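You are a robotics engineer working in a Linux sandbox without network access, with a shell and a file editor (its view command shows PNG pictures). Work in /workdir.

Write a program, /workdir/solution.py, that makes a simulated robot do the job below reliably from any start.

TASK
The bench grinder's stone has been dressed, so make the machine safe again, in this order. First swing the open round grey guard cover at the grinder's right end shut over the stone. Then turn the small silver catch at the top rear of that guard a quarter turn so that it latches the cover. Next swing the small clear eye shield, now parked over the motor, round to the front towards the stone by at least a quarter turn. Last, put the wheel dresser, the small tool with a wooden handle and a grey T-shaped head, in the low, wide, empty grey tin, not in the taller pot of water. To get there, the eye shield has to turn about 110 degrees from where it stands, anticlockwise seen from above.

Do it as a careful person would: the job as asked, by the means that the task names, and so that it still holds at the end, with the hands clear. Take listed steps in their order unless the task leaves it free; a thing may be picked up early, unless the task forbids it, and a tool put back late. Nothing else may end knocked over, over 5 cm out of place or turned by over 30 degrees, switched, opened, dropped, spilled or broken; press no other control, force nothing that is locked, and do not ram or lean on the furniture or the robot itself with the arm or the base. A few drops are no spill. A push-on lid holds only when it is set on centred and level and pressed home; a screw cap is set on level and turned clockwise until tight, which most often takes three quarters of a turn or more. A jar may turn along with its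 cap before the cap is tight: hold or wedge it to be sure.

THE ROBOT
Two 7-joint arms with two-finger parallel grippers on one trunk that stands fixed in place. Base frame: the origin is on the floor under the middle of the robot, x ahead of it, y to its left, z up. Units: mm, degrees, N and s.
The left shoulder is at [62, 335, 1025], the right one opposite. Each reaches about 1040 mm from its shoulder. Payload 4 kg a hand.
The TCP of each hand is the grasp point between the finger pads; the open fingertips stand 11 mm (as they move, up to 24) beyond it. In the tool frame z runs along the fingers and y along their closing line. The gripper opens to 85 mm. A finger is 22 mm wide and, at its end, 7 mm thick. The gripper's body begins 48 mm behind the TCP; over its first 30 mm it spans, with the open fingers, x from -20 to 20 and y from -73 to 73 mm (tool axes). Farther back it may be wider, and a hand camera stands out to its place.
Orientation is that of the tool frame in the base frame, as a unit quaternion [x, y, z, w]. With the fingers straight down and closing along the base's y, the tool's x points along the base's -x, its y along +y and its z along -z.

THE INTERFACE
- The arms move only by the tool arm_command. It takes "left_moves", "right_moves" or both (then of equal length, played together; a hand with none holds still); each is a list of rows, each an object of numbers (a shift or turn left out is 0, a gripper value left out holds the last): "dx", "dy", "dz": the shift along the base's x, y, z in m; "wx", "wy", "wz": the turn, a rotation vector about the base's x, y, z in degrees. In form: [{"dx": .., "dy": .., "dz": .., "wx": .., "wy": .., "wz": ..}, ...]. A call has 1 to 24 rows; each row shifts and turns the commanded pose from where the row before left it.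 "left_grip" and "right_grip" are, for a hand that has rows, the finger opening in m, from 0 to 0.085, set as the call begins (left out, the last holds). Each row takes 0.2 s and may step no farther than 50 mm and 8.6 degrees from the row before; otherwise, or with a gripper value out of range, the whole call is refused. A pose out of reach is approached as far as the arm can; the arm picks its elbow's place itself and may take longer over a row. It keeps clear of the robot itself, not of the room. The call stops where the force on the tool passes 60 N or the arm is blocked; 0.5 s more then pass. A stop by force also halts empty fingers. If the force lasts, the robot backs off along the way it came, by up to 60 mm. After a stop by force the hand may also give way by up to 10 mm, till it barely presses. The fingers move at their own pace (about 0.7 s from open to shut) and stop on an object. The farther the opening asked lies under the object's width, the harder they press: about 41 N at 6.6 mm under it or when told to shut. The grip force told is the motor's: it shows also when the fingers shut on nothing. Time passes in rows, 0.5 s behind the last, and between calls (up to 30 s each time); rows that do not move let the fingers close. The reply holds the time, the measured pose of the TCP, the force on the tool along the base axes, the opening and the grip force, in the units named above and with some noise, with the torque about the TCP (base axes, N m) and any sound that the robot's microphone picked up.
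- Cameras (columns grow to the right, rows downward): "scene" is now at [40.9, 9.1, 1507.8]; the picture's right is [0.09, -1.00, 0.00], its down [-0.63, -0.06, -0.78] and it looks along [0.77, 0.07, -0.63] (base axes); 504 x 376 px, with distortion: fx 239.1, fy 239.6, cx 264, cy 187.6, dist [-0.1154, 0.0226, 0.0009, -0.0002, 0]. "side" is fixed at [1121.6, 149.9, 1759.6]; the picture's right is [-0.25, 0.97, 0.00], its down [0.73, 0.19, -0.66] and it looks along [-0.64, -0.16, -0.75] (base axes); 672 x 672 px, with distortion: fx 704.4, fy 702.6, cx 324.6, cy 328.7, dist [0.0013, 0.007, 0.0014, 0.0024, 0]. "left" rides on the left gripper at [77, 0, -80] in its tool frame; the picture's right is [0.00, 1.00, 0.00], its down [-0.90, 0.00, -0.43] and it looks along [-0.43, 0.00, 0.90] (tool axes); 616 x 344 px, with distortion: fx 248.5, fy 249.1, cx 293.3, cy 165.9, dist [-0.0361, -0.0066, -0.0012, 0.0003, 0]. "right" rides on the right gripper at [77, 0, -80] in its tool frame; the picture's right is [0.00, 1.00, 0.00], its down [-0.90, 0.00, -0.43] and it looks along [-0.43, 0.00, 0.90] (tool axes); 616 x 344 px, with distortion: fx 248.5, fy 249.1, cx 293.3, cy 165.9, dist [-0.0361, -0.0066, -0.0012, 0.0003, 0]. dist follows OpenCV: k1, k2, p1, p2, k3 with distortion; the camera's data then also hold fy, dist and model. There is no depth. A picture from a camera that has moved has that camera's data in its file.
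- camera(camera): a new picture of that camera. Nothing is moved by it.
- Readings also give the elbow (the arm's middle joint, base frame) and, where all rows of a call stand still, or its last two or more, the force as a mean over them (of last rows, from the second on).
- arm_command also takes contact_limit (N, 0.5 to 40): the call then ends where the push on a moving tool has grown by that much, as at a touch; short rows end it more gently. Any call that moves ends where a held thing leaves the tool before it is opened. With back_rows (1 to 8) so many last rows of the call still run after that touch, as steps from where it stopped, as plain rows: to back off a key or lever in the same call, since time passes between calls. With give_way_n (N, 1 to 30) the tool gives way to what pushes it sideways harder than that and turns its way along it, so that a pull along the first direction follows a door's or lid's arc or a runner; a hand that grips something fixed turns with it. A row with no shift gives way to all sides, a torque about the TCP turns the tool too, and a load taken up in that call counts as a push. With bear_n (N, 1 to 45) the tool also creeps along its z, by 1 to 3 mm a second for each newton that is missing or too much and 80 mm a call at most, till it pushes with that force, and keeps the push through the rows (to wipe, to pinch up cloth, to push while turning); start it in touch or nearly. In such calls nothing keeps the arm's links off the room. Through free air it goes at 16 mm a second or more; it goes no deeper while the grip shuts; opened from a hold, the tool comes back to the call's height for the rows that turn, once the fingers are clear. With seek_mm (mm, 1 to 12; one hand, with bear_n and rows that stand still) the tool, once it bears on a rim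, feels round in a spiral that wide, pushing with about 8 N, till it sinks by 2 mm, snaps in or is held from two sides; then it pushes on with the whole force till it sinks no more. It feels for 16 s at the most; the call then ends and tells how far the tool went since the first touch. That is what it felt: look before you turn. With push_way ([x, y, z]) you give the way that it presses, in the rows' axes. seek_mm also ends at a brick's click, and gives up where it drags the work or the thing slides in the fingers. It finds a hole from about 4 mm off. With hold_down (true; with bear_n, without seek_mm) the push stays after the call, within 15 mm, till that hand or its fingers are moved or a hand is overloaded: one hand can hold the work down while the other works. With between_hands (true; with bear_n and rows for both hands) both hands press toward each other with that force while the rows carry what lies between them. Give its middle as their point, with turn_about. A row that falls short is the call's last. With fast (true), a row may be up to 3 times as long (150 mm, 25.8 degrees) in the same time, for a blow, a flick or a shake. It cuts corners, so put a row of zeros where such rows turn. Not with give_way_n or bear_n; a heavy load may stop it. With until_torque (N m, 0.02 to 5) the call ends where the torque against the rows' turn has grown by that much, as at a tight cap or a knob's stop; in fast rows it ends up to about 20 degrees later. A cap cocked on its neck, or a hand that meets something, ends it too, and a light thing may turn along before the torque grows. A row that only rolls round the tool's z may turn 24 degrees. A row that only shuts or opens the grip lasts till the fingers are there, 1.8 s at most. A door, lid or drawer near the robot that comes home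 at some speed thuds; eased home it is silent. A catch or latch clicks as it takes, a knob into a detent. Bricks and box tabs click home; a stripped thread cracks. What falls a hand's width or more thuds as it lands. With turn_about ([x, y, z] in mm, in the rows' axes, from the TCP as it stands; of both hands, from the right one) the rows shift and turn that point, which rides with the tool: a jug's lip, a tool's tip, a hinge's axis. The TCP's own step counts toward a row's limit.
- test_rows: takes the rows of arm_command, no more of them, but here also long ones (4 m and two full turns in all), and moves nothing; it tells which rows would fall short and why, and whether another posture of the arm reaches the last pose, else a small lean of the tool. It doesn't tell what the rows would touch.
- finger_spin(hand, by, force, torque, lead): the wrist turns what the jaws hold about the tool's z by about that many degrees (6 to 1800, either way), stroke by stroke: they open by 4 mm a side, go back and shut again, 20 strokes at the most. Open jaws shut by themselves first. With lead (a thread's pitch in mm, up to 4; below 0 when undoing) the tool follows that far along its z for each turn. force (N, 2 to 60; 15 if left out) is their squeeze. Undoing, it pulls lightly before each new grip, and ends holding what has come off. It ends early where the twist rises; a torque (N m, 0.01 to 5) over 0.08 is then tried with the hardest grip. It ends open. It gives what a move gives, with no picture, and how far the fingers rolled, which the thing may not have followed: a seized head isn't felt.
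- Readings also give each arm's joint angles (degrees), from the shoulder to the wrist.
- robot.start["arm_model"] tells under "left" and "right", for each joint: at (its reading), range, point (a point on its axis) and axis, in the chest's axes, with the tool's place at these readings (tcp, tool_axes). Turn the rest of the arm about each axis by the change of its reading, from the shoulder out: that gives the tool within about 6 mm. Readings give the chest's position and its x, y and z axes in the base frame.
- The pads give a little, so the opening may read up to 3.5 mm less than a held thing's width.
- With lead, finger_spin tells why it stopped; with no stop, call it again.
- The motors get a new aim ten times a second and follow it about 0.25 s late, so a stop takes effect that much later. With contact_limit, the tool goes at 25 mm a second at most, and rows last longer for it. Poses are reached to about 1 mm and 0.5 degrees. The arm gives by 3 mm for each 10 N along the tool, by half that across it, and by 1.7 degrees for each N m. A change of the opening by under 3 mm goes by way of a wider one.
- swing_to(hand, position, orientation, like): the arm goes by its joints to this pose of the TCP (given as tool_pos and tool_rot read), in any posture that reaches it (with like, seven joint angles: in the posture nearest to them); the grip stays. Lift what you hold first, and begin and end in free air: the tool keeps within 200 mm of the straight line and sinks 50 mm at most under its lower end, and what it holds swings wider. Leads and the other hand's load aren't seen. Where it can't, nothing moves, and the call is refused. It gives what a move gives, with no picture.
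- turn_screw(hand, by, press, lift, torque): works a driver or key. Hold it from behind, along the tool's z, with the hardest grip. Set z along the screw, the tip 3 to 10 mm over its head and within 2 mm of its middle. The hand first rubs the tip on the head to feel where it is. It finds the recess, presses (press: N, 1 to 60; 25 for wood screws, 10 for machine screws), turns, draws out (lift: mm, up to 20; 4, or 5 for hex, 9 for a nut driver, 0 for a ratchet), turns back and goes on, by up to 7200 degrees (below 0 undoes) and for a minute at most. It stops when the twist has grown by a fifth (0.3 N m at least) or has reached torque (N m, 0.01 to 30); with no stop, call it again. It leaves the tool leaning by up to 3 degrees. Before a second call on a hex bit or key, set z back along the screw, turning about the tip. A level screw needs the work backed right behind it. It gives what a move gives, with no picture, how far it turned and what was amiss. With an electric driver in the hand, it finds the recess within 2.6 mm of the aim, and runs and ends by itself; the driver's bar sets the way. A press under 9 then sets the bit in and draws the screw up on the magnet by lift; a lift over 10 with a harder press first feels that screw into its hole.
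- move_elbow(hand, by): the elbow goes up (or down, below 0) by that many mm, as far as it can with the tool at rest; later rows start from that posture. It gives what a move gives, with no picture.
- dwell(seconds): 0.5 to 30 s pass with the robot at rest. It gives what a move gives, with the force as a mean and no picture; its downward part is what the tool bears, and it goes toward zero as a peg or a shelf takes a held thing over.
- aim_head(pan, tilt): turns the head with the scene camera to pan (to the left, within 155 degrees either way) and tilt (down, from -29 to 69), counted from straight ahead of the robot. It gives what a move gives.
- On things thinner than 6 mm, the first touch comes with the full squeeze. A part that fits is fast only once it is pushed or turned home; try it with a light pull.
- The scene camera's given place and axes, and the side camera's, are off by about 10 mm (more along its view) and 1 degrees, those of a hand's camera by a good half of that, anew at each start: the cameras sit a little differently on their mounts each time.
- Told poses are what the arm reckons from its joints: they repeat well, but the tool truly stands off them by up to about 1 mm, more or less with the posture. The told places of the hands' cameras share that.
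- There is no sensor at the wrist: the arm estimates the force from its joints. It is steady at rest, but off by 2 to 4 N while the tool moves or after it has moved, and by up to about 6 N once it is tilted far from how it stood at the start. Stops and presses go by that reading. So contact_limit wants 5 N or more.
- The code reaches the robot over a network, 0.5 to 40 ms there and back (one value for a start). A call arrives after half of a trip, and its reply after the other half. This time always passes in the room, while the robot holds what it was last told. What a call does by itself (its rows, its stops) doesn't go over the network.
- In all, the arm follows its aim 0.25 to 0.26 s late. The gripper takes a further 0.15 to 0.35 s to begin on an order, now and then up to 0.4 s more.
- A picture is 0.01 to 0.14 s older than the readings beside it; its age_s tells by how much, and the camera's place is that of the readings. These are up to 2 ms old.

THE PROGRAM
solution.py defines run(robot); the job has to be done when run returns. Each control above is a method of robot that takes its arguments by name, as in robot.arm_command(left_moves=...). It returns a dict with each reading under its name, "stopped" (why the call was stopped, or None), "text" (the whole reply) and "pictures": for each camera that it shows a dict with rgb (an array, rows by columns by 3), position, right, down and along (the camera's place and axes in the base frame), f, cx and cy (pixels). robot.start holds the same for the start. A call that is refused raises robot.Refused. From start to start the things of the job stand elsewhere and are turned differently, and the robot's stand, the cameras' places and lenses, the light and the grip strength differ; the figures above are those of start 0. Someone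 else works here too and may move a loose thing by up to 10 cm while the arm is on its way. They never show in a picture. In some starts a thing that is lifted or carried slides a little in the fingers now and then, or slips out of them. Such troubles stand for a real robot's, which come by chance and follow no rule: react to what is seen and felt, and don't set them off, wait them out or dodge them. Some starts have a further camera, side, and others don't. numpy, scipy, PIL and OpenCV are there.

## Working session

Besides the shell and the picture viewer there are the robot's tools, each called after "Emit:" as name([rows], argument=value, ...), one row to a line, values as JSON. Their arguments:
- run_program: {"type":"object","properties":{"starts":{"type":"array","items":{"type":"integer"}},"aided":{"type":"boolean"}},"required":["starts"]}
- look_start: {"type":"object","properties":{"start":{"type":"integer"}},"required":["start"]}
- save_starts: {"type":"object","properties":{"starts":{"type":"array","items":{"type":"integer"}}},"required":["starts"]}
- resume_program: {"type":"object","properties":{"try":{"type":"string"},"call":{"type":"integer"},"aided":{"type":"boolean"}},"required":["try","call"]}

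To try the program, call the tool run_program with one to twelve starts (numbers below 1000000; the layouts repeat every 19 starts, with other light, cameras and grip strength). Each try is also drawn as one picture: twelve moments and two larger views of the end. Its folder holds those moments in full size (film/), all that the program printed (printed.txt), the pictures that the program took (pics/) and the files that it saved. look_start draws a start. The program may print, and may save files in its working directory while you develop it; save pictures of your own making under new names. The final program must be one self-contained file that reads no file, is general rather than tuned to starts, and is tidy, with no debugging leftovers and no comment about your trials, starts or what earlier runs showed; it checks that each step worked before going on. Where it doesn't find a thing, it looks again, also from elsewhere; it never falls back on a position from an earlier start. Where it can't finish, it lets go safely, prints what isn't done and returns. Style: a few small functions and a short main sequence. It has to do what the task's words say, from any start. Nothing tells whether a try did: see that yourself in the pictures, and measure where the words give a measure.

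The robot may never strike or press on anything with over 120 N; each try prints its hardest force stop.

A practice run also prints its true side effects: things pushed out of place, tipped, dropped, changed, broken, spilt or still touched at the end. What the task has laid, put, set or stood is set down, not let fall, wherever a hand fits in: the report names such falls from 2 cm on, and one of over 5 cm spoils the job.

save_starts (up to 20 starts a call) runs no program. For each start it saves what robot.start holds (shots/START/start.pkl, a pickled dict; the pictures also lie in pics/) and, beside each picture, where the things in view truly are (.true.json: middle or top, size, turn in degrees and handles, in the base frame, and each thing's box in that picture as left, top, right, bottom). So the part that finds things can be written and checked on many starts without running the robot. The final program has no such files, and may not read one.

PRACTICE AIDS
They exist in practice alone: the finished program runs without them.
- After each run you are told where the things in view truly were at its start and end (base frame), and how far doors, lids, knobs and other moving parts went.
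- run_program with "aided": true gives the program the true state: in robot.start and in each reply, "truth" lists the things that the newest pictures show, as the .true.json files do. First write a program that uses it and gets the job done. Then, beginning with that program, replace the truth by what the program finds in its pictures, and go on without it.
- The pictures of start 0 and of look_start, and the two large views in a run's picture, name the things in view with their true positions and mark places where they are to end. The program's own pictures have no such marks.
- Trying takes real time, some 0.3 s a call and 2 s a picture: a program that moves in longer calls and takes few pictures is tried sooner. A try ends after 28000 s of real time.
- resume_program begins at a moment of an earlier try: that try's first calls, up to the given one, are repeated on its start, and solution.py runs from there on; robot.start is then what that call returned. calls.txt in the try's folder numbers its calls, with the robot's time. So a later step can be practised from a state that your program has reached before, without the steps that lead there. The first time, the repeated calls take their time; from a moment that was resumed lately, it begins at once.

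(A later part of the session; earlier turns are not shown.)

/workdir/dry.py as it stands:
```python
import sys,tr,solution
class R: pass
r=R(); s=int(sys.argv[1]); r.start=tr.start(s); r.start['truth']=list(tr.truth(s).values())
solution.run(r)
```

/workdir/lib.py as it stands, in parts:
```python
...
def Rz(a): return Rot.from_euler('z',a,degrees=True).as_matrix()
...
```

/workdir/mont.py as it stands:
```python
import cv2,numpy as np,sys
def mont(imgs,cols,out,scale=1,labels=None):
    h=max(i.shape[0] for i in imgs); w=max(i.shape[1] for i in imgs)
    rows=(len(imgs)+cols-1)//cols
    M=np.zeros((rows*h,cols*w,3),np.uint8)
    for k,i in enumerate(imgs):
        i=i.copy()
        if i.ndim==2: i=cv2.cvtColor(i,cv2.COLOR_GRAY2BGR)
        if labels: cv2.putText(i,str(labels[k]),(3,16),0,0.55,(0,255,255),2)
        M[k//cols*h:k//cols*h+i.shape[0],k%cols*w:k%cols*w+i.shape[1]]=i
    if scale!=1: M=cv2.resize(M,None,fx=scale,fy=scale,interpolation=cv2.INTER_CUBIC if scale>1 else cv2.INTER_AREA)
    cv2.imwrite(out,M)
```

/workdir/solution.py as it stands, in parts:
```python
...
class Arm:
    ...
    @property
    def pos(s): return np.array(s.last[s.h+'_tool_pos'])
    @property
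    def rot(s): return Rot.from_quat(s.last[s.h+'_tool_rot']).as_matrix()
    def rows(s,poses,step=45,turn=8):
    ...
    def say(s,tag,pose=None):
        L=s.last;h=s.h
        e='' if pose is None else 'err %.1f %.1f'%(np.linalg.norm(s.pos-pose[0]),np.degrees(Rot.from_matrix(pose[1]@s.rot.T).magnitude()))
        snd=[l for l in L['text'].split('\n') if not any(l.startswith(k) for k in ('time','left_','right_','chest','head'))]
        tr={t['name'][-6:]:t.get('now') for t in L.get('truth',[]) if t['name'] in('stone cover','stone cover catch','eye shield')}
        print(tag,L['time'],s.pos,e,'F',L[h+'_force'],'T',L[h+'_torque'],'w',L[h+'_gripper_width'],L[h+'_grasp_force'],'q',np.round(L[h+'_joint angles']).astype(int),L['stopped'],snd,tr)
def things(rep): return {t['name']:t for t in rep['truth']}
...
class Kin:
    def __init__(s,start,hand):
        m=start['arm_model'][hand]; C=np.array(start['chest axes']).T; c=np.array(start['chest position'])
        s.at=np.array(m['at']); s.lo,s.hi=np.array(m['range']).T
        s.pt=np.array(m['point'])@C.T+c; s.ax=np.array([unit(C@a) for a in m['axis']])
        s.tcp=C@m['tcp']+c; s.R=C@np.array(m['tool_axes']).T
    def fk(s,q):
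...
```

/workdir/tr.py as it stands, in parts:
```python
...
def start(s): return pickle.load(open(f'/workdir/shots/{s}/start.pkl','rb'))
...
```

View /workdir/v/a.png

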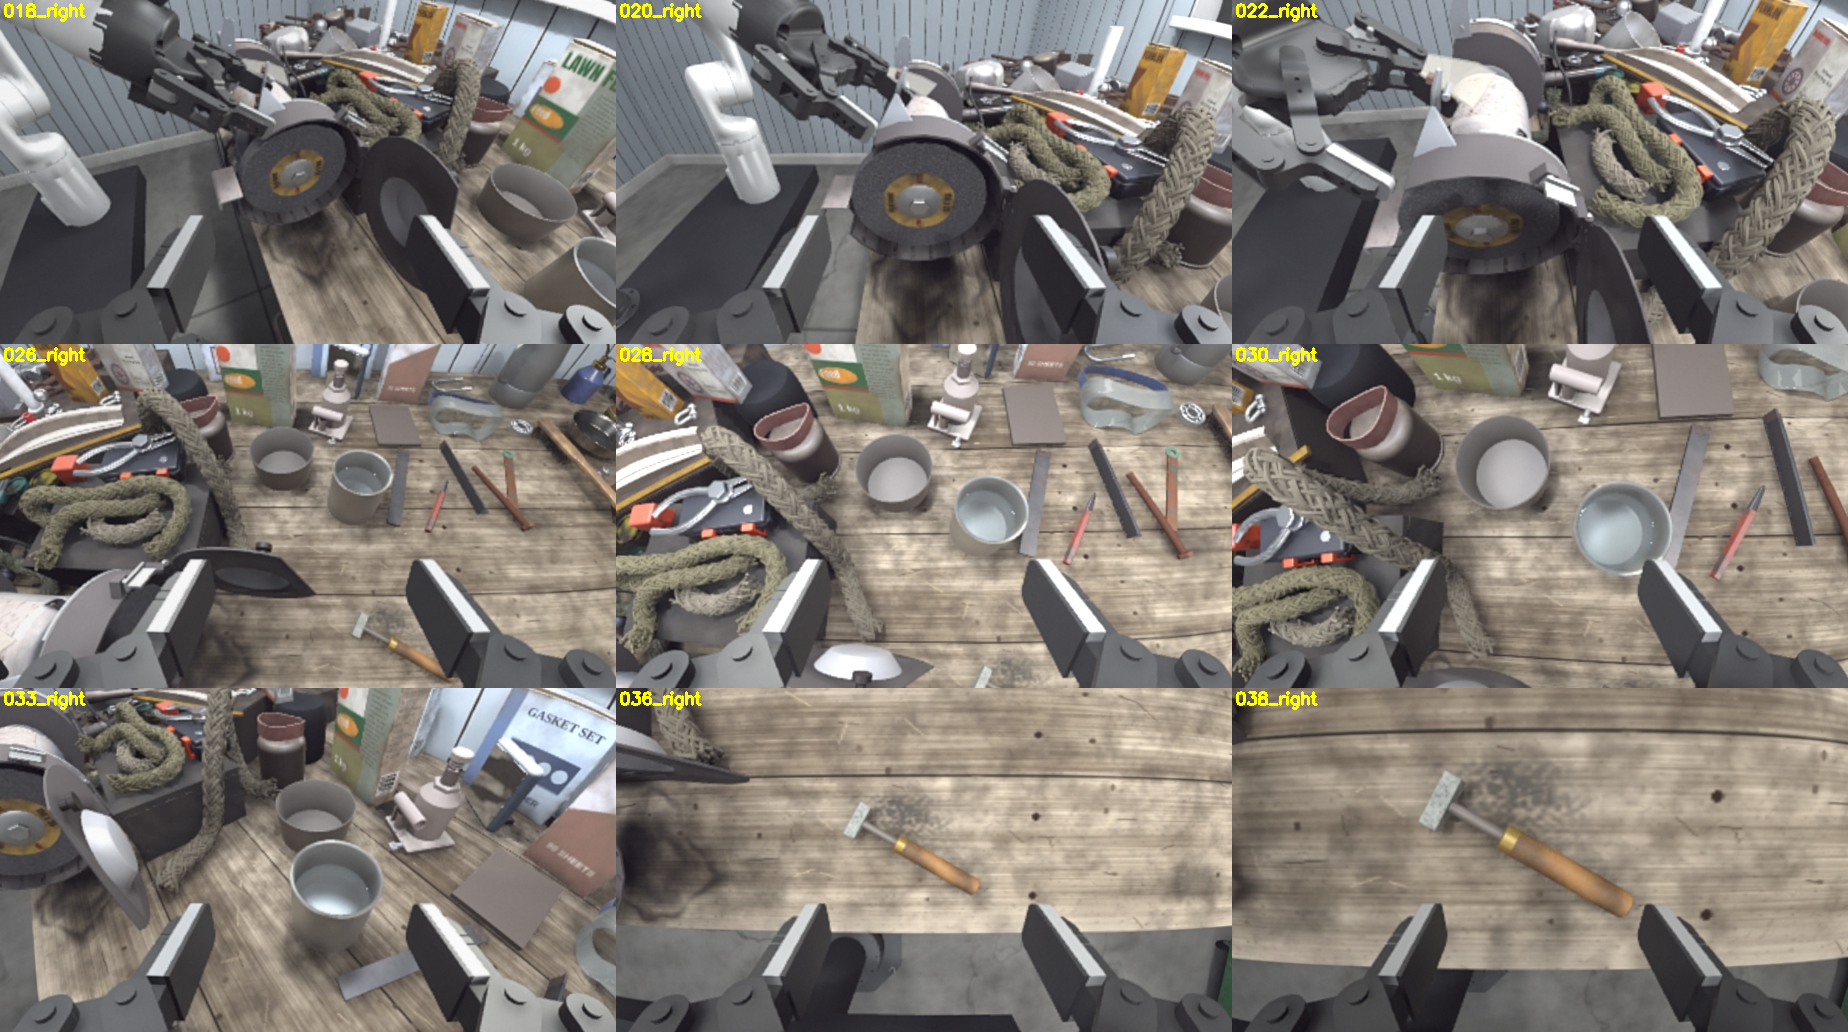

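```bash
cd /workdir; cat > vis.py <<'E'
import numpy as np,cv2,json,glob,itertools
from scipy.spatial.transform import Rotation as Rot
from scipy.optimize import least_squares
class View:
    def __init__(s,p):
        s.rgb=p['rgb']; s.p0=np.array(p['position'],float)
        s.R0=Rot.from_matrix(np.column_stack([p['right'],p['down'],p['along']])).as_matrix()
        s.K=np.array([[p['f'],0,p['cx']],[0,p['fy'],p['cy']],[0,0,1]]); s.dist=np.array(p['dist'],float); s.mount(np.zeros(6))
    def mount(s,m): s.p=s.p0+s.R0@m[:3]; s.R=s.R0@Rot.from_rotvec(m[3:],degrees=True).as_matrix(); return s
    def project(s,X):
        c=(np.asarray(X,float)-s.p)@s.R; z=np.maximum(c[...,2],1); x=c[...,0]/z;y=c[...,1]/z
        k1,k2,p1,p2,k3=s.dist; r=np.minimum(x*x+y*y,3); g=1+r*(k1+r*(k2+r*k3))
        return np.stack([s.K[0,0]*(x*g+2*p1*x*y+p2*(r+2*x*x))+s.K[0,2],s.K[1,1]*(y*g+p1*(r+2*y*y)+2*p2*x*y)+s.K[1,2]],-1)
    def local(s,uv):
        n=cv2.undistortPointsIter(np.asarray(uv,float).reshape(-1,1,2),s.K,s.dist,None,None,(3,30,1e-6))[:,0]
        d=np.c_[n,np.ones(len(n))]; return d/np.linalg.norm(d,axis=1,keepdims=True)
    def rays(s,uv): return s.local(uv)@s.R.T
def load(f):
    p=json.load(open(f[:-4]+'.json')); p['rgb']=cv2.imread(f)[:,:,::-1].copy(); v=View(p); v.name=f; return v
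def pic(run,n): return load(glob.glob(f'/workdir/runs/{run:03d}_*/pics/{n:03d}_*.png')[0])
def tri(obs):
    A=np.zeros((3,3));b=np.zeros(3)
    for v,uv in obs:
        d=v.rays([uv])[0]; M=np.eye(3)-np.outer(d,d); A+=M;b+=M@v.p
    X=np.linalg.solve(A,b); return X,[round(float(np.linalg.norm(v.project(X)-uv)),1) for v,uv in obs]
def calibrate(V,verbose=True):
    sift=cv2.SIFT_create(contrastThreshold=0.02,enable_precise_upscale=True)
    F=[]
    for v in V:
        k,d=sift.detectAndCompute(cv2.cvtColor(v.rgb,cv2.COLOR_RGB2GRAY),None)
        F.append((v.local([x.pt for x in k]),d))
    I=[];J=[];A=[];B=[]
    for i,j in itertools.combinations(range(len(V)),2):
        if np.linalg.norm(V[i].p0-V[j].p0)<30: continue
        for m,n in cv2.BFMatcher().knnMatch(F[i][1],F[j][1],k=2):
            a,b=F[i][0][m.queryIdx],F[j][0][m.trainIdx]
            if m.distance<.75*n.distance and np.linalg.norm(a-b)>.02: I.append(i);J.append(j);A.append(a);B.append(b)
    I,J,A,B=map(np.array,(I,J,A,B))
    def res(m):
        P=np.array([v.mount(m).p for v in V]);R=np.array([v.R for v in V])
        a=np.einsum('nij,nj->ni',R[I],A);b=np.einsum('nij,nj->ni',R[J],B);t=P[J]-P[I]
        ta,tb=np.cross(t,a),np.cross(t,b)
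        return 250*np.sum(ta*b,1)/np.sqrt(np.sum(ta**2+tb**2,1))
    m=np.zeros(6)
    for gate in (15,4,1.5,.8):
        keep=abs(res(m))<gate
        r=least_squares(lambda m:np.r_[res(m)[keep],.3*m/[6,6,6,.7,.7,.7]],m,loss='soft_l1',f_scale=gate/4); m=r.x
    sd=np.sqrt(np.diag(np.linalg.inv(r.jac.T@r.jac)))*.3
    e=res(m)
    if verbose: print(len(e),keep.sum(),'rms %.2f'%e[keep].std(),np.round(m,2),np.round(sd,2))
    return m
E
python3 - <<'E'
from vis import *
a=[pic(3,n) for n in (18,20,22,26,28,30,33,36,38)]
b=[pic(2,n) for n in (3,8,10,13,15)]
calibrate(a);calibrate(b);calibrate(a[:3]);calibrate(a[:4]);calibrate(a[3:7]);calibrate(a+b)
l=[pic(3,n) for n in (3,6,8,13)]+[load('runs/003_start0/pics/000_left.png')]
calibrate(l)
E
```

```text
3298 2063 rms 0.27 [-5.94  1.86  8.43 -0.07 -0.5  -0.13] [0.14 0.1  0.13 0.02 0.02 0.01]
663 297 rms 0.28 [-5.82  3.43  7.04  0.19 -0.64 -0.11] [0.15 0.27 0.52 0.04 0.03 0.06]
381 233 rms 0.29 [-3.03 -0.22  8.46 -0.06 -0.83 -0.28] [1.83 1.53 1.88 0.08 0.15 0.1 ]
603 328 rms 0.31 [-5.83  3.46  9.8   0.03 -0.61 -0.32] [0.4  0.73 0.81 0.05 0.06 0.06]
1056 831 rms 0.25 [-7.26  1.62  7.24 -0.02 -0.23 -0.01] [0.36 0.32 1.11 0.06 0.06 0.07]
6602 3708 rms 0.30 [-5.92  1.98  8.47 -0.1  -0.59 -0.17] [0.07 0.06 0.06 0.01 0.01 0.01]
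828 548 rms 0.32 [-2.22  4.23  2.8  -0.14  0.41 -0.75] [0.17 0.22 0.25 0.03 0.02 0.03]
```

```bash
cd /workdir; cat > meas.py <<'E'
from vis import *
from mont import mont
MR=np.array([-5.92,1.98,8.47,-.1,-.59,-.17]);ML=np.array([-2.22,4.23,2.8,-.14,.41,-.75])
O=np.array([469.2,21.3,975])
def cp(run,n):
    v=pic(run,n); return v.mount(MR if 'right' in v.name else ML)
def crop(v,X,half=35,size=490,lines=(),gain=1):
    c=np.round(v.project(X)).astype(int); x0,y0=c-half; k=size/(2*half)
    M=np.array([[k,0,-k*x0],[0,k,-k*y0]]); im=cv2.warpAffine(v.rgb[:,:,::-1],M,(size,size),flags=cv2.INTER_LANCZOS4)
    im=np.clip(im*float(gain),0,255).astype(np.uint8)
    st=10 if half<60 else 20
    for x in range(-(-x0//st)*st,x0+2*half,st):
        cv2.putText(im,str(x),(int((x-x0)*k)-12,size-4),0,.4,(0,255,0),1)
        for y in range(-(-y0//st)*st,y0+2*half,st): cv2.circle(im,(int((x-x0)*k),int((y-y0)*k)),1,(0,255,0),-1)
    for y in range(-(-y0//st)*st,y0+2*half,st): cv2.putText(im,str(y),(size-28,int((y-y0)*k)+4),0,.4,(0,255,0),1)
    for L in lines:
        q=(v.project(L)-[x0,y0])*k
        if q.ndim==1: cv2.drawMarker(im,tuple(map(int,q)),(0,0,255),0,8)
        else: cv2.polylines(im,[np.round(q*16).astype(np.int32)],False,(0,0,255),1,cv2.LINE_AA,4)
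    return im
E
python3 - <<'E'
from meas import *
ims=[];lab=[]
piv=np.array([527,20,1058.])
for r,n in ((3,22),(3,26),(3,3),(3,13),(2,8),(2,10)):
    ims.append(crop(cp(r,n),piv+[4,-6,-3],28,lines=[piv]));lab.append((r,n))
mont(ims,3,'v/a.png',1,lab)
ims=[];lab=[]
piv=np.array([456,84,1088.])
for r,n,h in ((3,22,58),(3,3,70),(3,6,70),(3,8,130),(3,13,130),(2,10,50)):
    ims.append(crop(cp(r,n),piv+[0,15,-5],h,lines=[np.array([piv-[0,0,40],piv+[0,0,30]]),piv,np.array([455,141,1089.])]));lab.append((r,n))
mont(ims,3,'v/b.png',1,lab)
E
```

```text
(no output)
```

View /workdir/v/a.png

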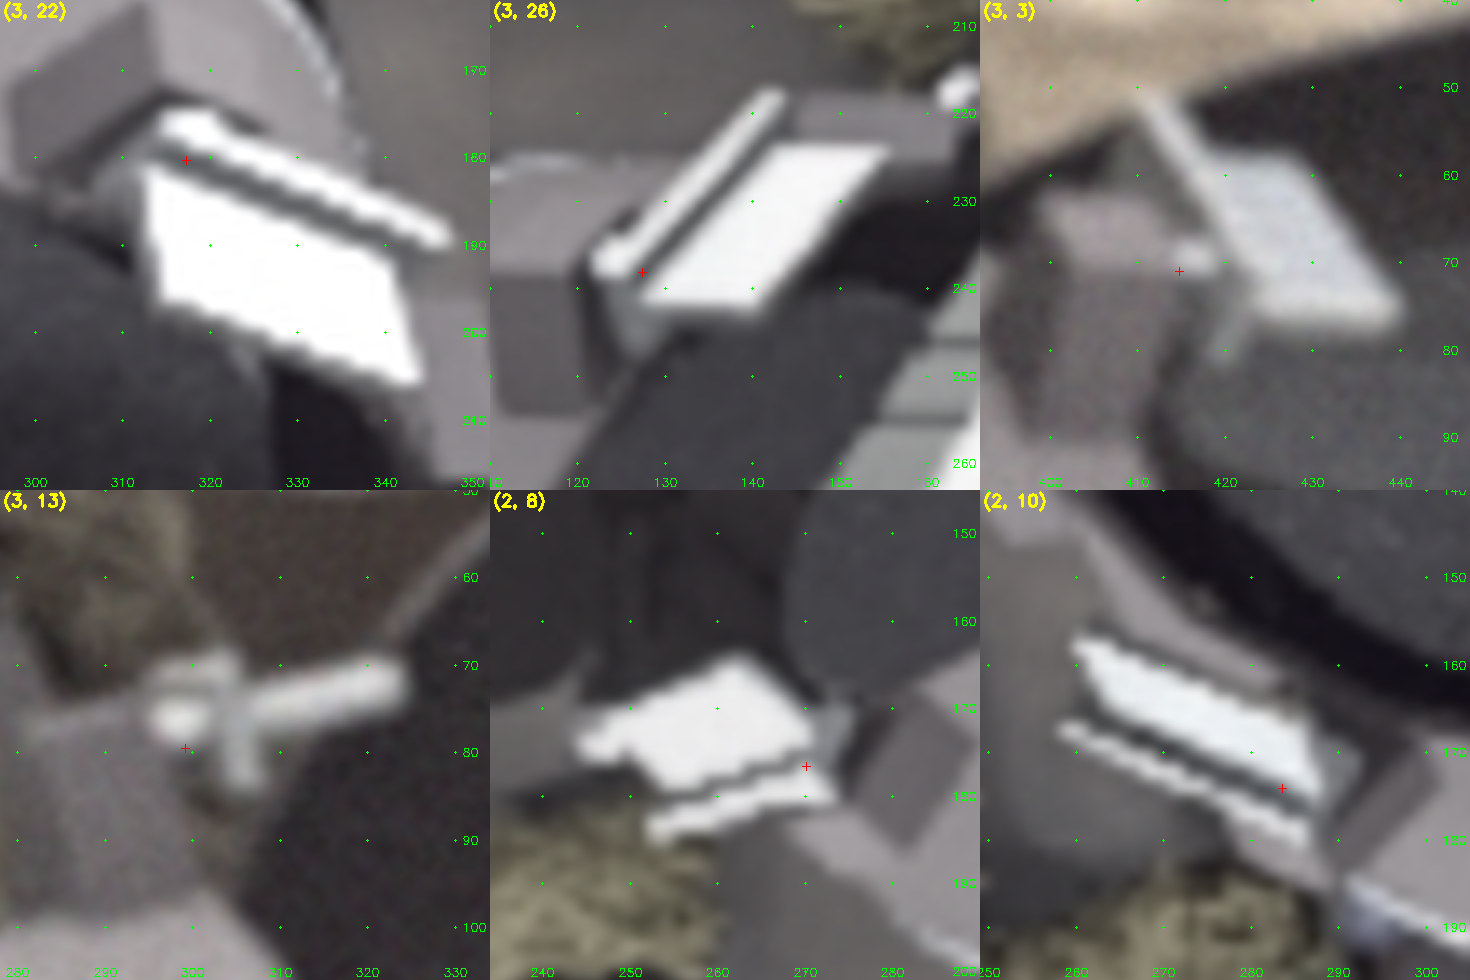

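View /workdir/v/b.png

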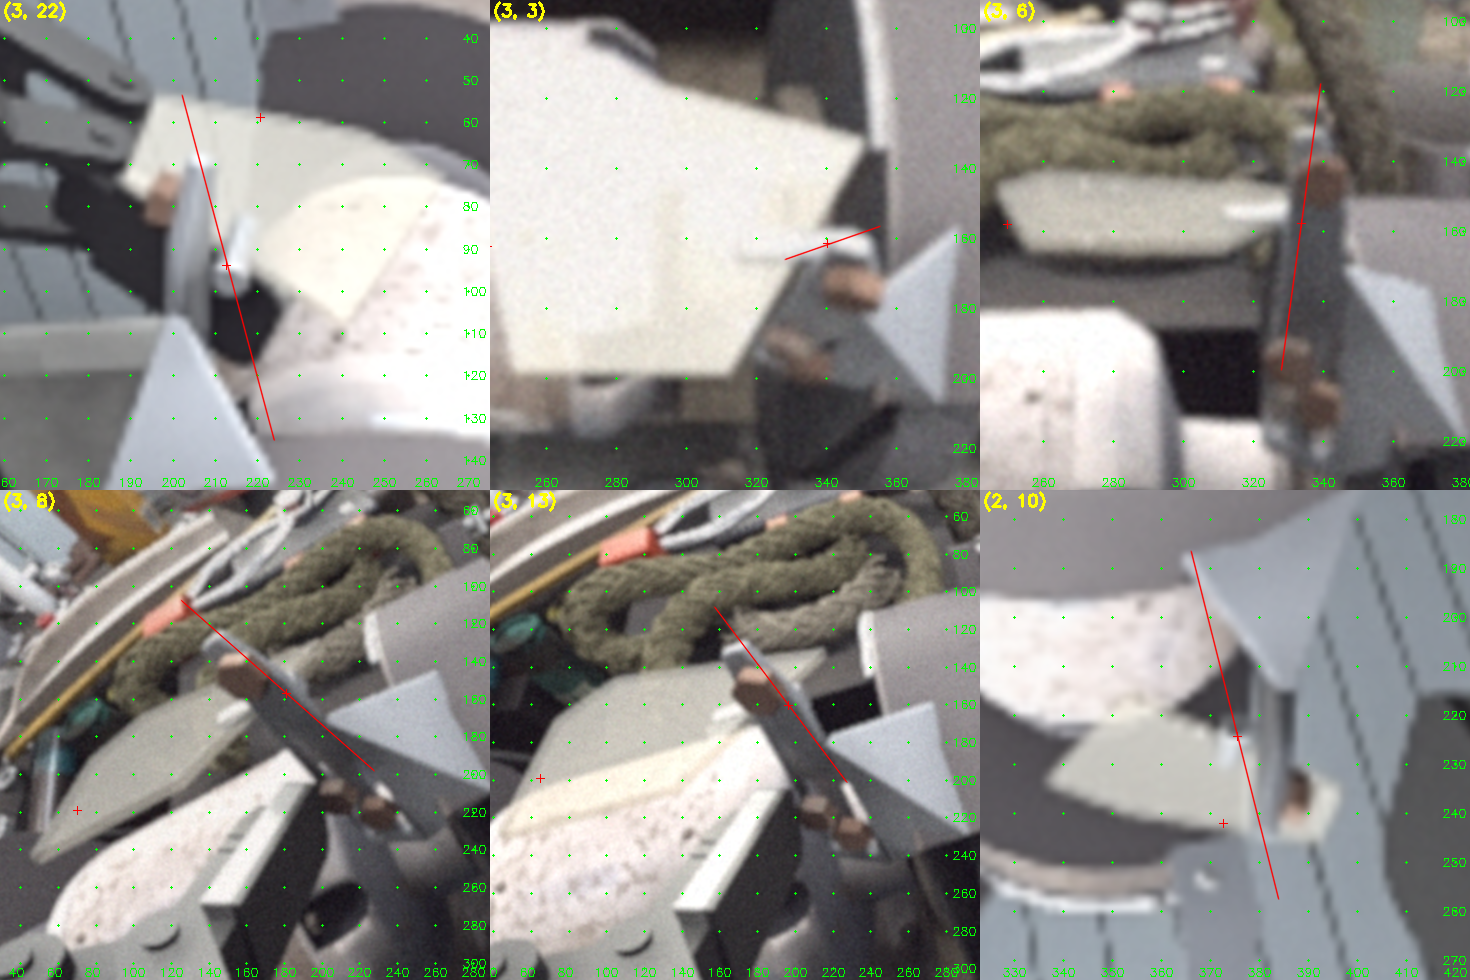

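```bash
cd /workdir; python3 - <<'E'
from meas import *
np.set_printoptions(precision=1,suppress=True)
P={'A':{(3,3):(312,199),(3,22):(187.5,73),(2,10):(396,234),(3,6):(303,167)},
'B':{(3,3):(251,198),(3,22):(195.5,53.5),(2,10):(393,245),(3,8):(47,247),(3,6):(256,165)},
'C':{(3,3):(350.5,131),(3,22):(240.5,106.5),(3,13):(214,131)},
'D':{(3,22):(264,73),(2,10):(337,234)},
'post':{(3,22):(206,68),(3,8):(144,130),(3,13):(167,129),(3,6):(337,130)},
'bolt':{(3,22):(196,79),(3,8):(158,149),(3,13):(177,152),(3,6):(341,146)},
'wof':{(3,22):(344,206),(3,26):(155.5,223.5),(3,3):(428,57.5),(2,10):(259.5,157)},
'won':{(3,22):(314.3,196),(3,26):(140.5,242),(3,3):(440.5,75.5),(2,8):(262.5,164),(2,10):(286,166.5)},
'win':{(3,22):(312.3,180.7),(3,26):(127,241.7),(3,3):(423.5,75),(2,8):(271,173.5),(2,10):(288.3,176)},
'tong':{(3,22):(347.5,189.5),(3,26):(143,217.5),(3,3):(411,51),(2,8):(252,184),(2,10):(258,167.5)}}
for k,o in P.items():
    X,e=tri([(cp(*a),np.array(b,float)) for a,b in o.items()]); print(k,X-O,e)
def ortho(v,o,a,b,half,px=0.5):
    g=np.arange(-half,half,px); X=o+g[None,:,None]*np.array(a)+g[:,None,None]*np.array(b)
    uv=v.project(X).astype(np.float32); im=cv2.remap(v.rgb[:,:,::-1],uv[...,0],uv[...,1],cv2.INTER_CUBIC)
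    im=(255*(im/255)**.7).astype(np.uint8)
    for x in range(-half,half,20):
        for y in range(-half,half,20): cv2.circle(im,(int((x+half)/px),int((y+half)/px)),1+2*(x==0==y),(0,255,0),-1)
    return im
L=[(3,18),(3,20),(2,10),(2,13),(2,15),(2,8)]
mont([ortho(cp(*a),O+[0,13,0],(1,0,0),(0,0,-1),120) for a in L],3,'v/a.png',1,L)
E
```

```text
A [-33.6  82.9 119.9] [4.8, 0.6, 1.5, 4.6]
B [-33.6 113.9 122.5] [0.9, 0.7, 1.1, 5.5, 0.9]
C [  6.8  54.9 106.4] [0.5, 0.6, 1.3]
D [ 23.6 114.7 101.1] [0.1, 0.1]
post [-13.4  63.7 133.4] [1.3, 2.4, 2.2, 2.1]
bolt [-21.2  62.  127.6] [2.5, 1.4, 5.2, 1.3]
wof [ 73.5 -17.4  74.4] [0.3, 0.6, 0.2, 0.8]
won [ 52.8 -17.5  88. ] [0.9, 1.1, 0.9, 1.0, 1.3]
win [53.3 -5.2 87.8] [0.5, 0.4, 0.8, 0.1, 0.2]
tong [79.  -3.8 74.2] [0.3, 0.6, 0.9, 0.4, 0.3]
```

View /workdir/v/a.png

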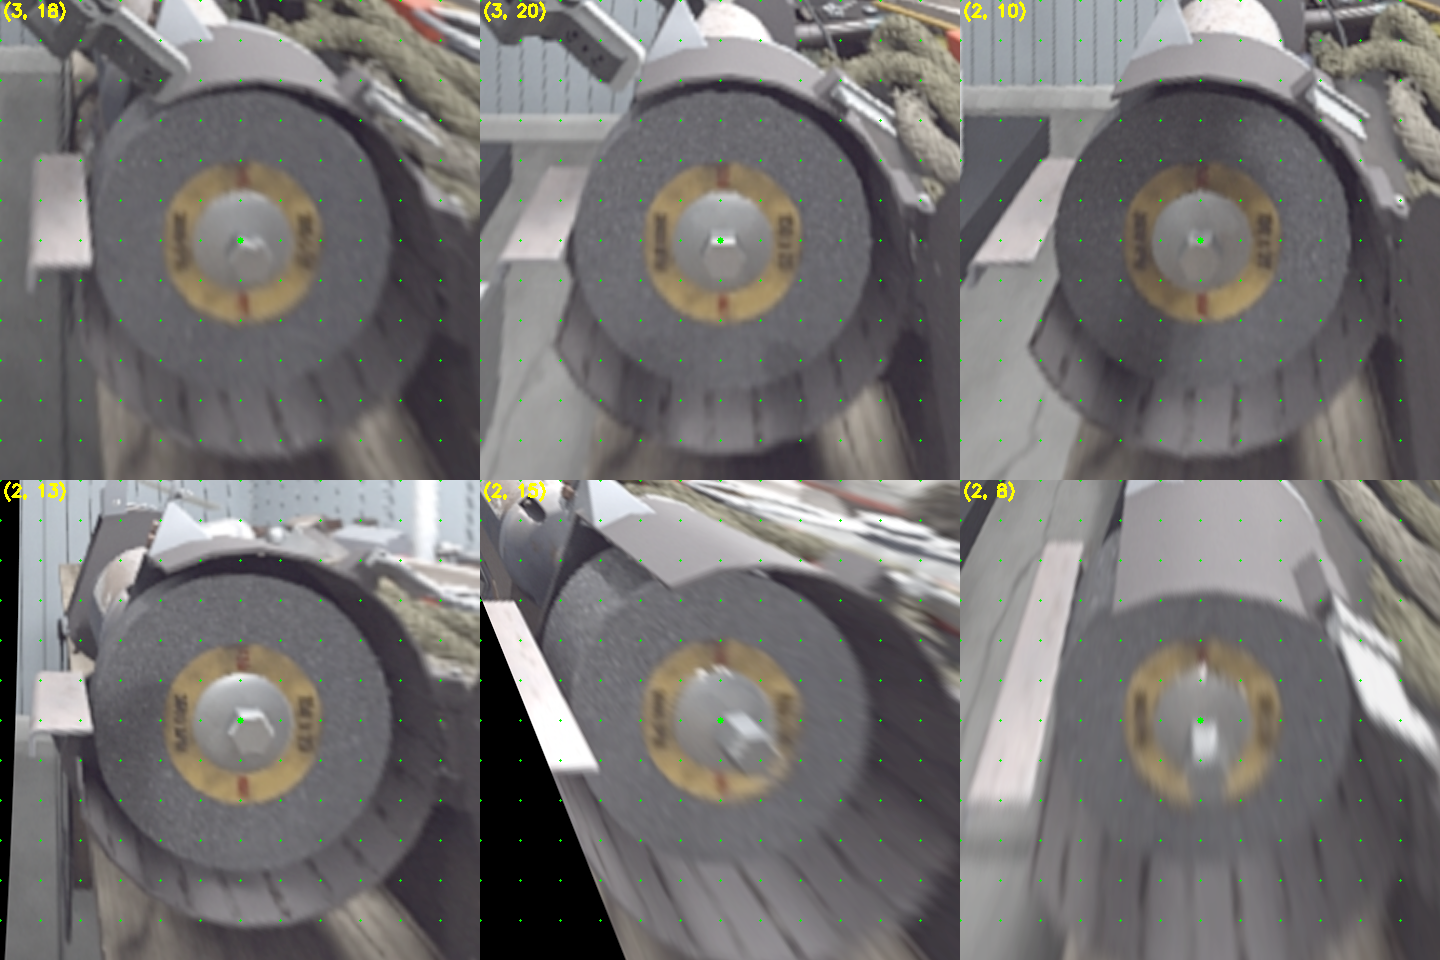

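```bash
cd /workdir; cat >> meas.py <<'E'
def ortho(v,o,a,b,half,size=480,grid=20,gam=.7):
    px=2*half/size
    g=np.arange(size)*px-half; X=o+g[None,:,None]*np.array(a)+g[:,None,None]*np.array(b)
    uv=v.project(X).astype(np.float32); im=cv2.remap(v.rgb[:,:,::-1],uv[...,0],uv[...,1],cv2.INTER_CUBIC)
    im=(255*(im/255)**gam).astype(np.uint8)
    for x in range(-half,half,grid):
        for y in range(-half,half,grid): cv2.circle(im,(int((x+half)/px),int((y+half)/px)),1+2*(x==0==y),(0,255,0),-1)
    return im
E
python3 - <<'E'
from meas import *
from lib import *
np.set_printoptions(precision=1,suppress=True)
d=Rz(85)@[-1,0,0]
side=load('shots/0/pics/000_side.png')
ims=[ortho(cp(3,8),O+[94,0,0]+94*d,d,(0,0,-1),120),
ortho(side,O+[-13,63,113],(0,1,0),(1,0,-.36),80),
ortho(cp(3,22),O+[-13,63,113],(0,1,0),(1,0,-.36),80),
ortho(cp(3,38),np.array([486,-275,869]),Rz(60)@[1,0,0],Rz(60)@[0,-1,0],80,grid=10,gam=1),
ortho(cp(3,30),np.array([823,-96,922]),[0,-1,0],[-1,0,0],100,gam=1),
ortho(cp(3,30),np.array([823,-96,960]),[0,-1,0],[-1,0,0],250,grid=50,gam=1)]
mont(ims,3,'v/a.png',1)
print('pot',tri([(cp(3,26),np.array([361,473-344.])),(cp(3,28),np.array([991-616,509-344.])),(cp(3,30),np.array([1623-1232,528-344.])),(cp(3,33),np.array([336,878-688.]))]))
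print('rope',tri([(cp(3,26),np.array([152,400-344.])),(cp(3,28),np.array([712-616,438-344.])),(cp(3,30),np.array([1256-1232,462-344.]))]))
print('bracket2',tri([(cp(2,3),np.array([783,160])/1.3),(cp(3,6),np.array([828-801,163])/1.3),(cp(2,15),np.array([1390-801,1068-894])/1.3)]))
E
```

```text
pot (array([ 735.5, -231.3,  953.9]), [1.3, 0.3, 1.6, 0.6])
rope (array([ 784. ,   83.7, 1058.7]), [4.1, 2.8, 3.6])
bracket2 (array([ 448.1,  275.8, 1118.6]), [10.4, 2.0, 6.9])
```

View /workdir/v/a.png

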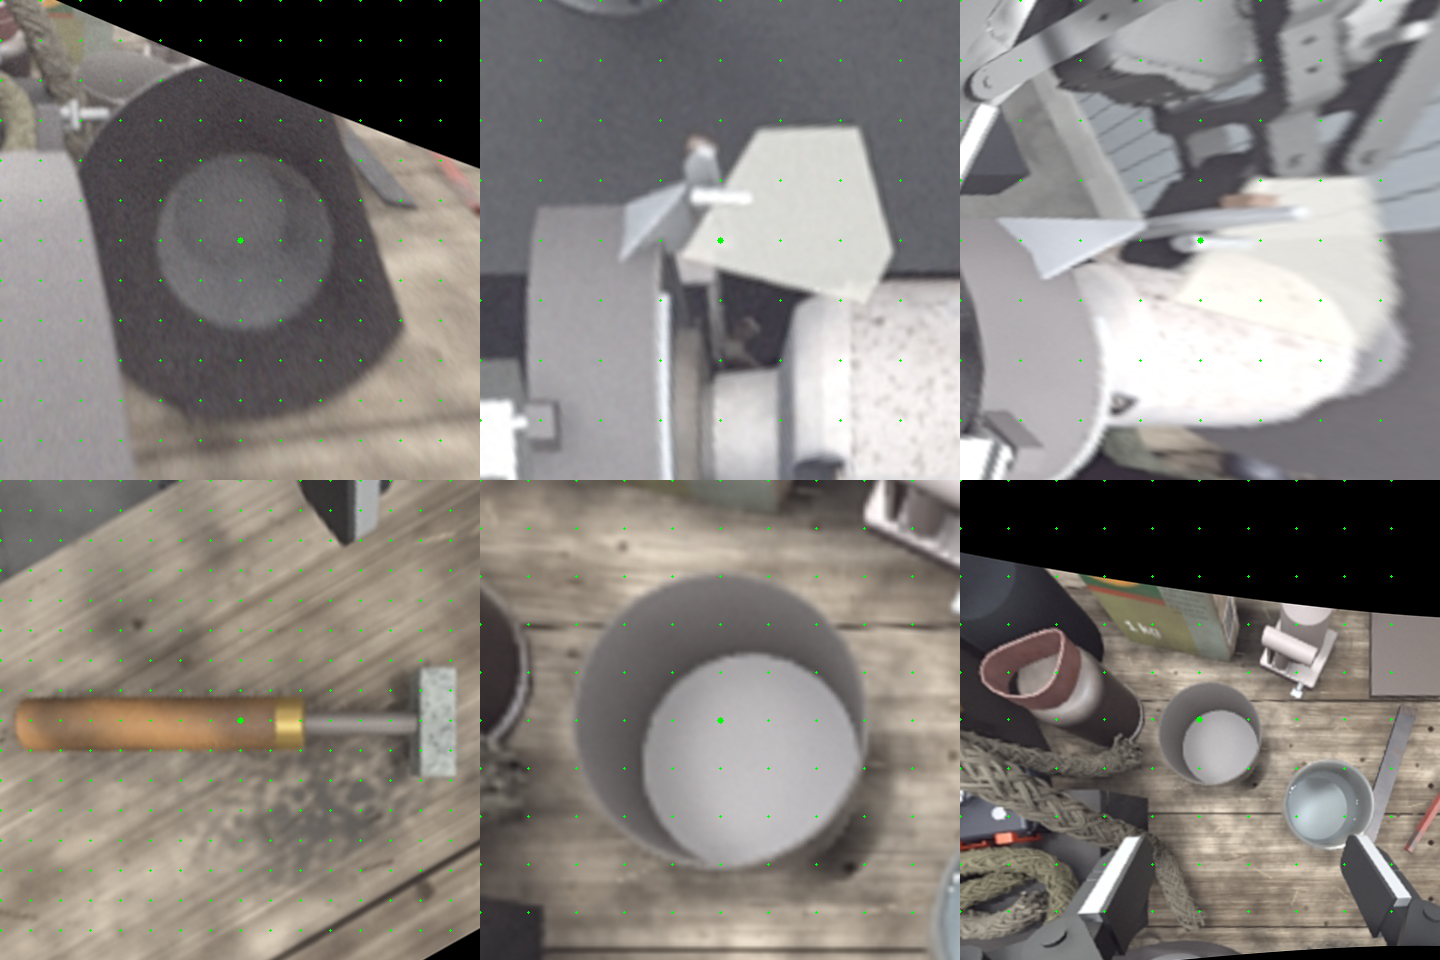

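```bash
cd /workdir; mkdir -p src; cat > src/a_base.py <<'E'
import itertools

import cv2
import numpy as np
from scipy import ndimage
from scipy.optimize import least_squares
from scipy.spatial.transform import Rotation

X, Y, Z = np.eye(3)
TIP = 24


class Failed(Exception):
    """A step could not be done."""


def unit(v):
    return np.asarray(v, float) / np.linalg.norm(v, axis=-1, keepdims=True)


def pose(at=(0, 0, 0), z=Z, x=X):
    """The 4 x 4 frame at a point with this z axis, and its x axis as near to x as can be."""
    z = unit(z)
    y = unit(np.cross(z, x))
    return np.vstack([np.column_stack([np.cross(y, z), y, z, at]), [0, 0, 0, 1]])


def turn(axis, degrees, about=(0, 0, 0)):
    frame = np.eye(4)
    frame[:3, :3] = Rotation.from_rotvec(np.multiply(axis, degrees), degrees=True).as_matrix()
    frame[:3, 3] = about - frame[:3, :3] @ about
    return frame


def apply(frame, points):
    return np.asarray(points, float) @ frame[:3, :3].T + frame[:3, 3]


def difference(a, b):
    """The shift and the rotation vector that lead from frame a to frame b."""
    return b[:3, 3] - a[:3, 3], Rotation.from_matrix(b[:3, :3] @ a[:3, :3].T).as_rotvec(degrees=True)


def subdivide(path, mm, degrees):
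    fine = [path[0]]
    for a, b in zip(path, path[1:]):
        shift, spin = difference(a, b)
        n = int(max(np.linalg.norm(shift) / mm, np.linalg.norm(spin) / degrees)) + 1
        fine += [pose(shift * k / n) @ turn(spin, k / n, a[:3, 3]) @ a for k in range(1, n + 1)]
    return fine


class Arm:
    """One arm's kinematics."""

    def __init__(self, start, side):
        model = start["arm_model"][side]
        chest = pose(start["chest position"], start["chest axes"][2], start["chest axes"][0])
        self.zero = np.array(model["at"])
        self.low, self.high = np.array(model["range"]).T
        self.points = apply(chest, model["point"])
        self.axes = unit(model["axis"]) @ chest[:3, :3].T
        self.tool = chest @ pose(model["tcp"], model["tool_axes"][2], model["tool_axes"][0])
        self.shoulder, elbow, wrist = self.points[[1, 3, 5]]
        self.wrist = apply(np.linalg.inv(self.tool), wrist)
        self.length = np.linalg.norm(elbow - self.shoulder) + np.linalg.norm(wrist - elbow)

    def forward(self, angles):
        """The tool's frame, and the joints' points and axes."""
        turns = Rotation.from_rotvec(self.axes * (angles - self.zero)[:, None], degrees=True).as_matrix()
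        frame, points, axes = np.eye(4), [], []
        for point, axis, rotation in zip(self.points, self.axes, turns):
            points.append(apply(frame, point))
            axes.append(frame[:3, :3] @ axis)
            frame[:3, :3] = frame[:3, :3] @ rotation
            frame[:3, 3] = points[-1] - frame[:3, :3] @ point
        return frame @ self.tool, np.array(points), np.array(axes)

    def inverse(self, goal, angles, free=1):
        """Joint angles near the given ones that reach goal (limits aside), or None."""
        for _ in range(40):
            tool, points, axes = self.forward(angles)
            shift, spin = difference(tool, goal)
            error = np.r_[shift / 300, np.radians(spin)]
            if np.linalg.norm(error) < 2e-3:
                return angles
            jacobian = np.c_[np.cross(axes, tool[:3, 3] - points) / 300, axes].T * free
            step = np.degrees(jacobian.T @ np.linalg.solve(jacobian @ jacobian.T + 1e-3 * np.eye(6), error))
            angles = angles + step * min(1, 25 / abs(step).max())
            angles[3] = max(angles[3], 5)
        return None

    def spans(self, goal, spare=5):
        return np.linalg.norm(apply(goal, self.wrist) - self.shoulder) < self.length - spare

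    def tracks(self, path):
        """Joint tracks along the path, elbow up, that keep inside the joints' ranges."""
        for swivel in (0, -30, 30, -60, 60):
            seed = np.r_[self.zero[0], 20, swivel, 70, 0, 60, 0]
            track = [self.inverse(path[0], seed, free=np.arange(7) != 2)]
            for goal in subdivide(path, 80, 20)[1:]:
                track.append(None if track[-1] is None else self.inverse(goal, track[-1]))
            if track[-1] is None:
                continue
            flipped = np.array(track) * [1, 1, 1, 1, 1, -1, 1] + [0, 0, 0, 0, 180, 0, 180]
            for option in (np.array(track), flipped):
                option = option - 360 * np.round(option[0] / 360)
                if np.all((option > self.low + 4) & (option < self.high - 4)):
                    yield option

    def overhead(self, goal, height):
        """The pose raised to the height at which it may travel, and drawn in till it is in easy reach."""
        above = pose(Z * max(0, height - goal[2, 3])) @ goal
        inward = unit((self.shoulder - apply(goal, self.wrist)) * [1, 1, 0])
        for pull in range(0, 400, 20):
            drawn = pose(inward * pull) @ above
            if self.spans(drawn, 40):
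                break
        return drawn


class Hand:
    """One hand: its moves."""

    def __init__(self, robot, side):
        self.robot, self.side, self.reply = robot, side, robot.start
        self.arm = Arm(robot.start, side)
        self.height = 1210

    def read(self, name):
        return np.array(self.reply[f"{self.side}_{name}"])

    @property
    def tool(self):
        axes = Rotation.from_quat(self.read("tool_rot")).as_matrix()
        return pose(self.read("tool_pos"), axes[:, 2], axes[:, 0])

    def move(self, *path, mm=40, degrees=8, **options):
        """Follow the path in straight lines; tell whether a touch ended it."""
        fine = subdivide([self.tool, *path], mm, degrees)
        steps = [difference(a, b) for a, b in zip(fine, fine[1:])]
        rows = [dict(zip(("dx", "dy", "dz", "wx", "wy", "wz"), np.r_[shift / 1000, spin].tolist()))
                for shift, spin in steps]
        for first in range(0, len(rows), 24):
            self.reply = self.robot.arm_command(**{f"{self.side}_moves": rows[first:first + 24]}, **options)
            say(self, "move", path[-1])  # DEV
            if self.reply["stopped"]:
                return True
        return False

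    def grip(self, width):
        self.reply = self.robot.arm_command(**{f"{self.side}_moves": [{}], f"{self.side}_grip": width / 1000})
        say(self, "grip")  # DEV
        return float(self.read("gripper_width"))

    def plan(self, path):
        """The joint track nearest to the present posture that comes down on the path and follows it, or None."""
        if not all(self.arm.spans(goal) for goal in path):
            return None
        tracks = self.arm.tracks([self.arm.overhead(path[0], self.height), *path])
        return next(tracks, None)

    def rise(self):
        if self.tool[2, 3] < self.height - 5:
            self.move(self.arm.overhead(self.tool, self.height))

    def travel(self, track):
        self.rise()
        goal = self.arm.forward(track[0])[0]
        self.reply = self.robot.swing_to(hand=self.side, position=goal[:3, 3].tolist(), like=track[0].tolist(),
                                         orientation=Rotation.from_matrix(goal[:3, :3]).as_quat().tolist())
        say(self, "swing %s -> %s" % (np.round(track[0]).astype(int), np.round(track[-1]).astype(int)), goal)  # DEV
E
cat > src/dev.py <<'E'


np.set_printoptions(precision=1, suppress=True, linewidth=200)
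DEVG=[np.eye(4)]
def say(hand,tag,goal=None):
    L=hand.reply;h=hand.side
    e=''
    if goal is not None:
        a,b=difference(hand.tool,goal); e='err %.1f %.1f'%(np.linalg.norm(a),np.linalg.norm(b))
    snd=[l for l in L['text'].split('\n') if not any(l.startswith(k) for k in ('time','left_','right_','chest','head','stops so','stopped')) and 'joints allow' not in l]
    tr=[t.get('now') for n in ('stone cover','stone cover catch','eye shield') for t in L.get('truth',[]) if t['name']==n]
    print(' ',h[0],tag,L['time'],apply(np.linalg.inv(DEVG[0]),hand.tool[:3,3]),e,'F',L[h+'_force'],'T',L[h+'_torque'],'w',L[h+'_gripper_width'],L[h+'_grasp_force'],'q',np.round(L[h+'_joint angles']).astype(int),L['stopped'] or '',snd or '',tr or '')
def things(rep): return {t['name']:t for t in rep['truth']}
def true_grinder(rep):
    T=things(rep); ax=-unit(T['grinding wheel']['axis'] if 'grinding wheel' in T else T['stone cover catch']['axis'])
    return pose(T['stone cover']['pivot'],Z,np.cross(ax,Z))@pose((-94,0,0))
E
cat > e3.py <<'E'


HINGE=np.array([94,0,0.]); CATCH=np.array([58,0,83.]); POST=np.array([-13,63,113.])
def first(hands,paths):
    for k,path in enumerate(paths):
        for hand in hands:
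            track=hand.plan(path)
            if track is not None:
                print('plan',k,hand.side,np.round(track[0]),np.round(track[-1]))
                return hand,path,track
    raise Failed('out of reach')
def cover_paths(G):
    for tilt in (30,45,20,10,0,60):
        lean=turn(X,-tilt)@pose(z=Y,x=Z)@pose(-TIP*Z)
        tips=[apply(turn(Z,a,HINGE),(-32,-12,45)) for a in (97,*range(85,-1,-5))]
        tips=[tips[0]+[0,-25,70]]+tips+[(-32,1,45)]
        yield [G@pose(t)@lean for t in tips]
def catch_paths(G):
    hold=pose(CATCH-(TIP+8)*Y,Y,(-.82,0,.57))
    for f in (0,180):
        h=G@hold@turn(Z,f)
        yield [h@pose(-30*Z),h,h@turn(Z,90),h@turn(Z,90)@pose(-30*Z)]
def shield_paths(G):
    for tilt in (15,0,30):
        lean=turn(Y,-tilt)@pose(z=-Z,x=X)@pose(-TIP*Z)
        tips=[apply(turn(Z,a,POST),(31,100,88)) for a in range(-10,111,10)]
        yield [G@pose(t)@lean for t in [tips[0]+60*Z]+tips+[tips[-2],tips[-2]+60*Z]]
def run(robot):
    G=DEVG[0]=true_grinder(robot.start)
    R,L=Hand(robot,'right'),Hand(robot,'left')
    live=hasattr(robot,'camera')
    park={h.side:h.plan([pose(h.arm.shoulder*[1,1,0]+[280,s*250,1210],-Z,(1,s,0))]) for h,s in ((L,1),(R,-1))}
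    if live: L.travel(park['left'])
    _,path,track=first([R],cover_paths(G))
    if live:
        R.travel(track); R.grip(0); R.move(*path[:2]); robot.camera(camera='right')
        R.move(*path[2:10]); R.move(*path[10:-1]); R.move(path[-1],mm=3,contact_limit=8); robot.camera(camera='right')
        R.move(pose(G[:3,:3]@[0,-40,20])@path[-1])
    _,path,track=first([R],catch_paths(G))
    if live:
        R.grip(20); R.move(path[0]); robot.camera(camera='right'); R.move(path[1],contact_limit=8); robot.camera(camera='right')
        R.grip(0); robot.camera(camera='right')
        for a in (20,40,60,80,85,90,93): R.move(path[1]@turn(Z,a))
        R.grip(20); robot.camera(camera='right'); R.move(path[3]); robot.camera(camera='right')
        R.travel(park['right'])
    H,path,track=first([R,L],shield_paths(G))
    if live:
        H.travel(track); H.grip(0); H.move(path[0]); robot.camera(camera=H.side); H.move(path[1],contact_limit=8); robot.camera(camera=H.side)
        for k in range(2,len(path)-2,3): H.move(*path[k:min(k+3,len(path)-2)],mm=5)
        robot.camera(camera=H.side)
        H.move(*path[-2:]); H.grip(85); robot.camera(camera=H.side)
        H.travel(park[H.side]); robot.camera(camera='scene')
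E
cat src/a_base.py src/dev.py e3.py > solution.py; for s in 0 2 6 7 10 11 16; do echo $s; python3 dry.py $s 2>&1 | tail -3; done
```

```text
0
plan 0 right [ -9.  32.   0.  61. -59.  97.  97.] [  3.  23.  -8. 113. -72.  60. 129.]
plan 0 right [ -3.  30.   0.  95.  92. -92.   0.] [ -3.  45.  -0. 102.  92. -91. -67.]
plan 0 right [ 51.  28.   0.  41.  12. 101. -47.] [ 59.  31.  -0.  49.  13.  93. -58.]
2
plan 3 right [ 18.  50.   0.  45. -81.  71.  93.] [ 32.  62.  -7.  57. -93.  51. 118.]
plan 0 right [ 28.  56.   0.  43. -95.  62. 156.] [ 27.  72.  -3.  36. -97.  62.  76.]
plan 0 left [-15.  27.   0.  42.  -4.  96.  14.] [-19.  17.  -1.  69.  -5.  79.  19.]
6
plan 2 right [ 11.  45.   0.  45. -70.  79.  87.] [ 25.  51.  -7.  68. -80.  52. 112.]
plan 0 right [ 20.  56.   0.  44.  86. -70. -25.] [ 18.  65.  -6.  53.  84. -70. -95.]
plan 0 left [-4. 28.  0. 41. -1. 96.  4.] [-7. 14. -1. 73. -1. 77.  6.]
7
plan 0 right [-57.   9.   0.  95. -58.  93. 108.] [-40.   6. -15. 139. -86.  53. 138.]
plan 0 right [-47.  12.   0. 125.  91. -91.  12.] [-48.  36.  -2. 134.  92. -89. -45.]
plan 0 right [ 22.  25.   0.  46.  14. 103. -63.] [ 32.  22.  -2.  62.  15.  93. -77.]
10
plan 0 right [ 30.  42.   0.  43. -54.  67.  69.] [ 47.  47.  -7.  66. -64.  32.  87.]
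plan 0 right [ 39.  47.   0.  63.  75. -54. -10.] [ 31.  59. -16.  70.  71. -52. -75.]
plan 0 left [-27.  13.   0.  63.  -7.  90.  26.] [-34.   2.   2.  88.  -9.  78.  37.]
11
plan 0 right [ -4.  24.   0.  74. -60.  90.  99.] [ 10.  20. -11. 119. -80.  52. 130.]
plan 0 right [  4.  24.   0. 105.  88. -87.   4.] [  2.  42.  -3. 112.  87. -86. -61.]
plan 0 right [ 58.  26.   0.  44.  13. 101. -54.] [ 67.  35.   0.  42.  14.  97. -64.]
16
plan 0 right [-41.   8.   0.  96. -61.  80. 101.] [ -20.   12.  -17.  131. -102.   39.  138.]
plan 0 right [-28.  13.   0. 123.  78. -78.  12.] [-36.  37. -10. 131.  74. -81. -45.]
plan 0 right [ 25.  27.   0.  42.  15. 105. -66.] [ 35.  40.   0.  31.  15. 105. -75.]
```

```bash
cd /workdir; sed -i 's/R.grip(20); R.move(path\[0\]);/R.travel(track); R.grip(20); R.move(path[0]);/' e3.py; cat src/a_base.py src/dev.py e3.py > solution.py
```

```text
(no output)
```

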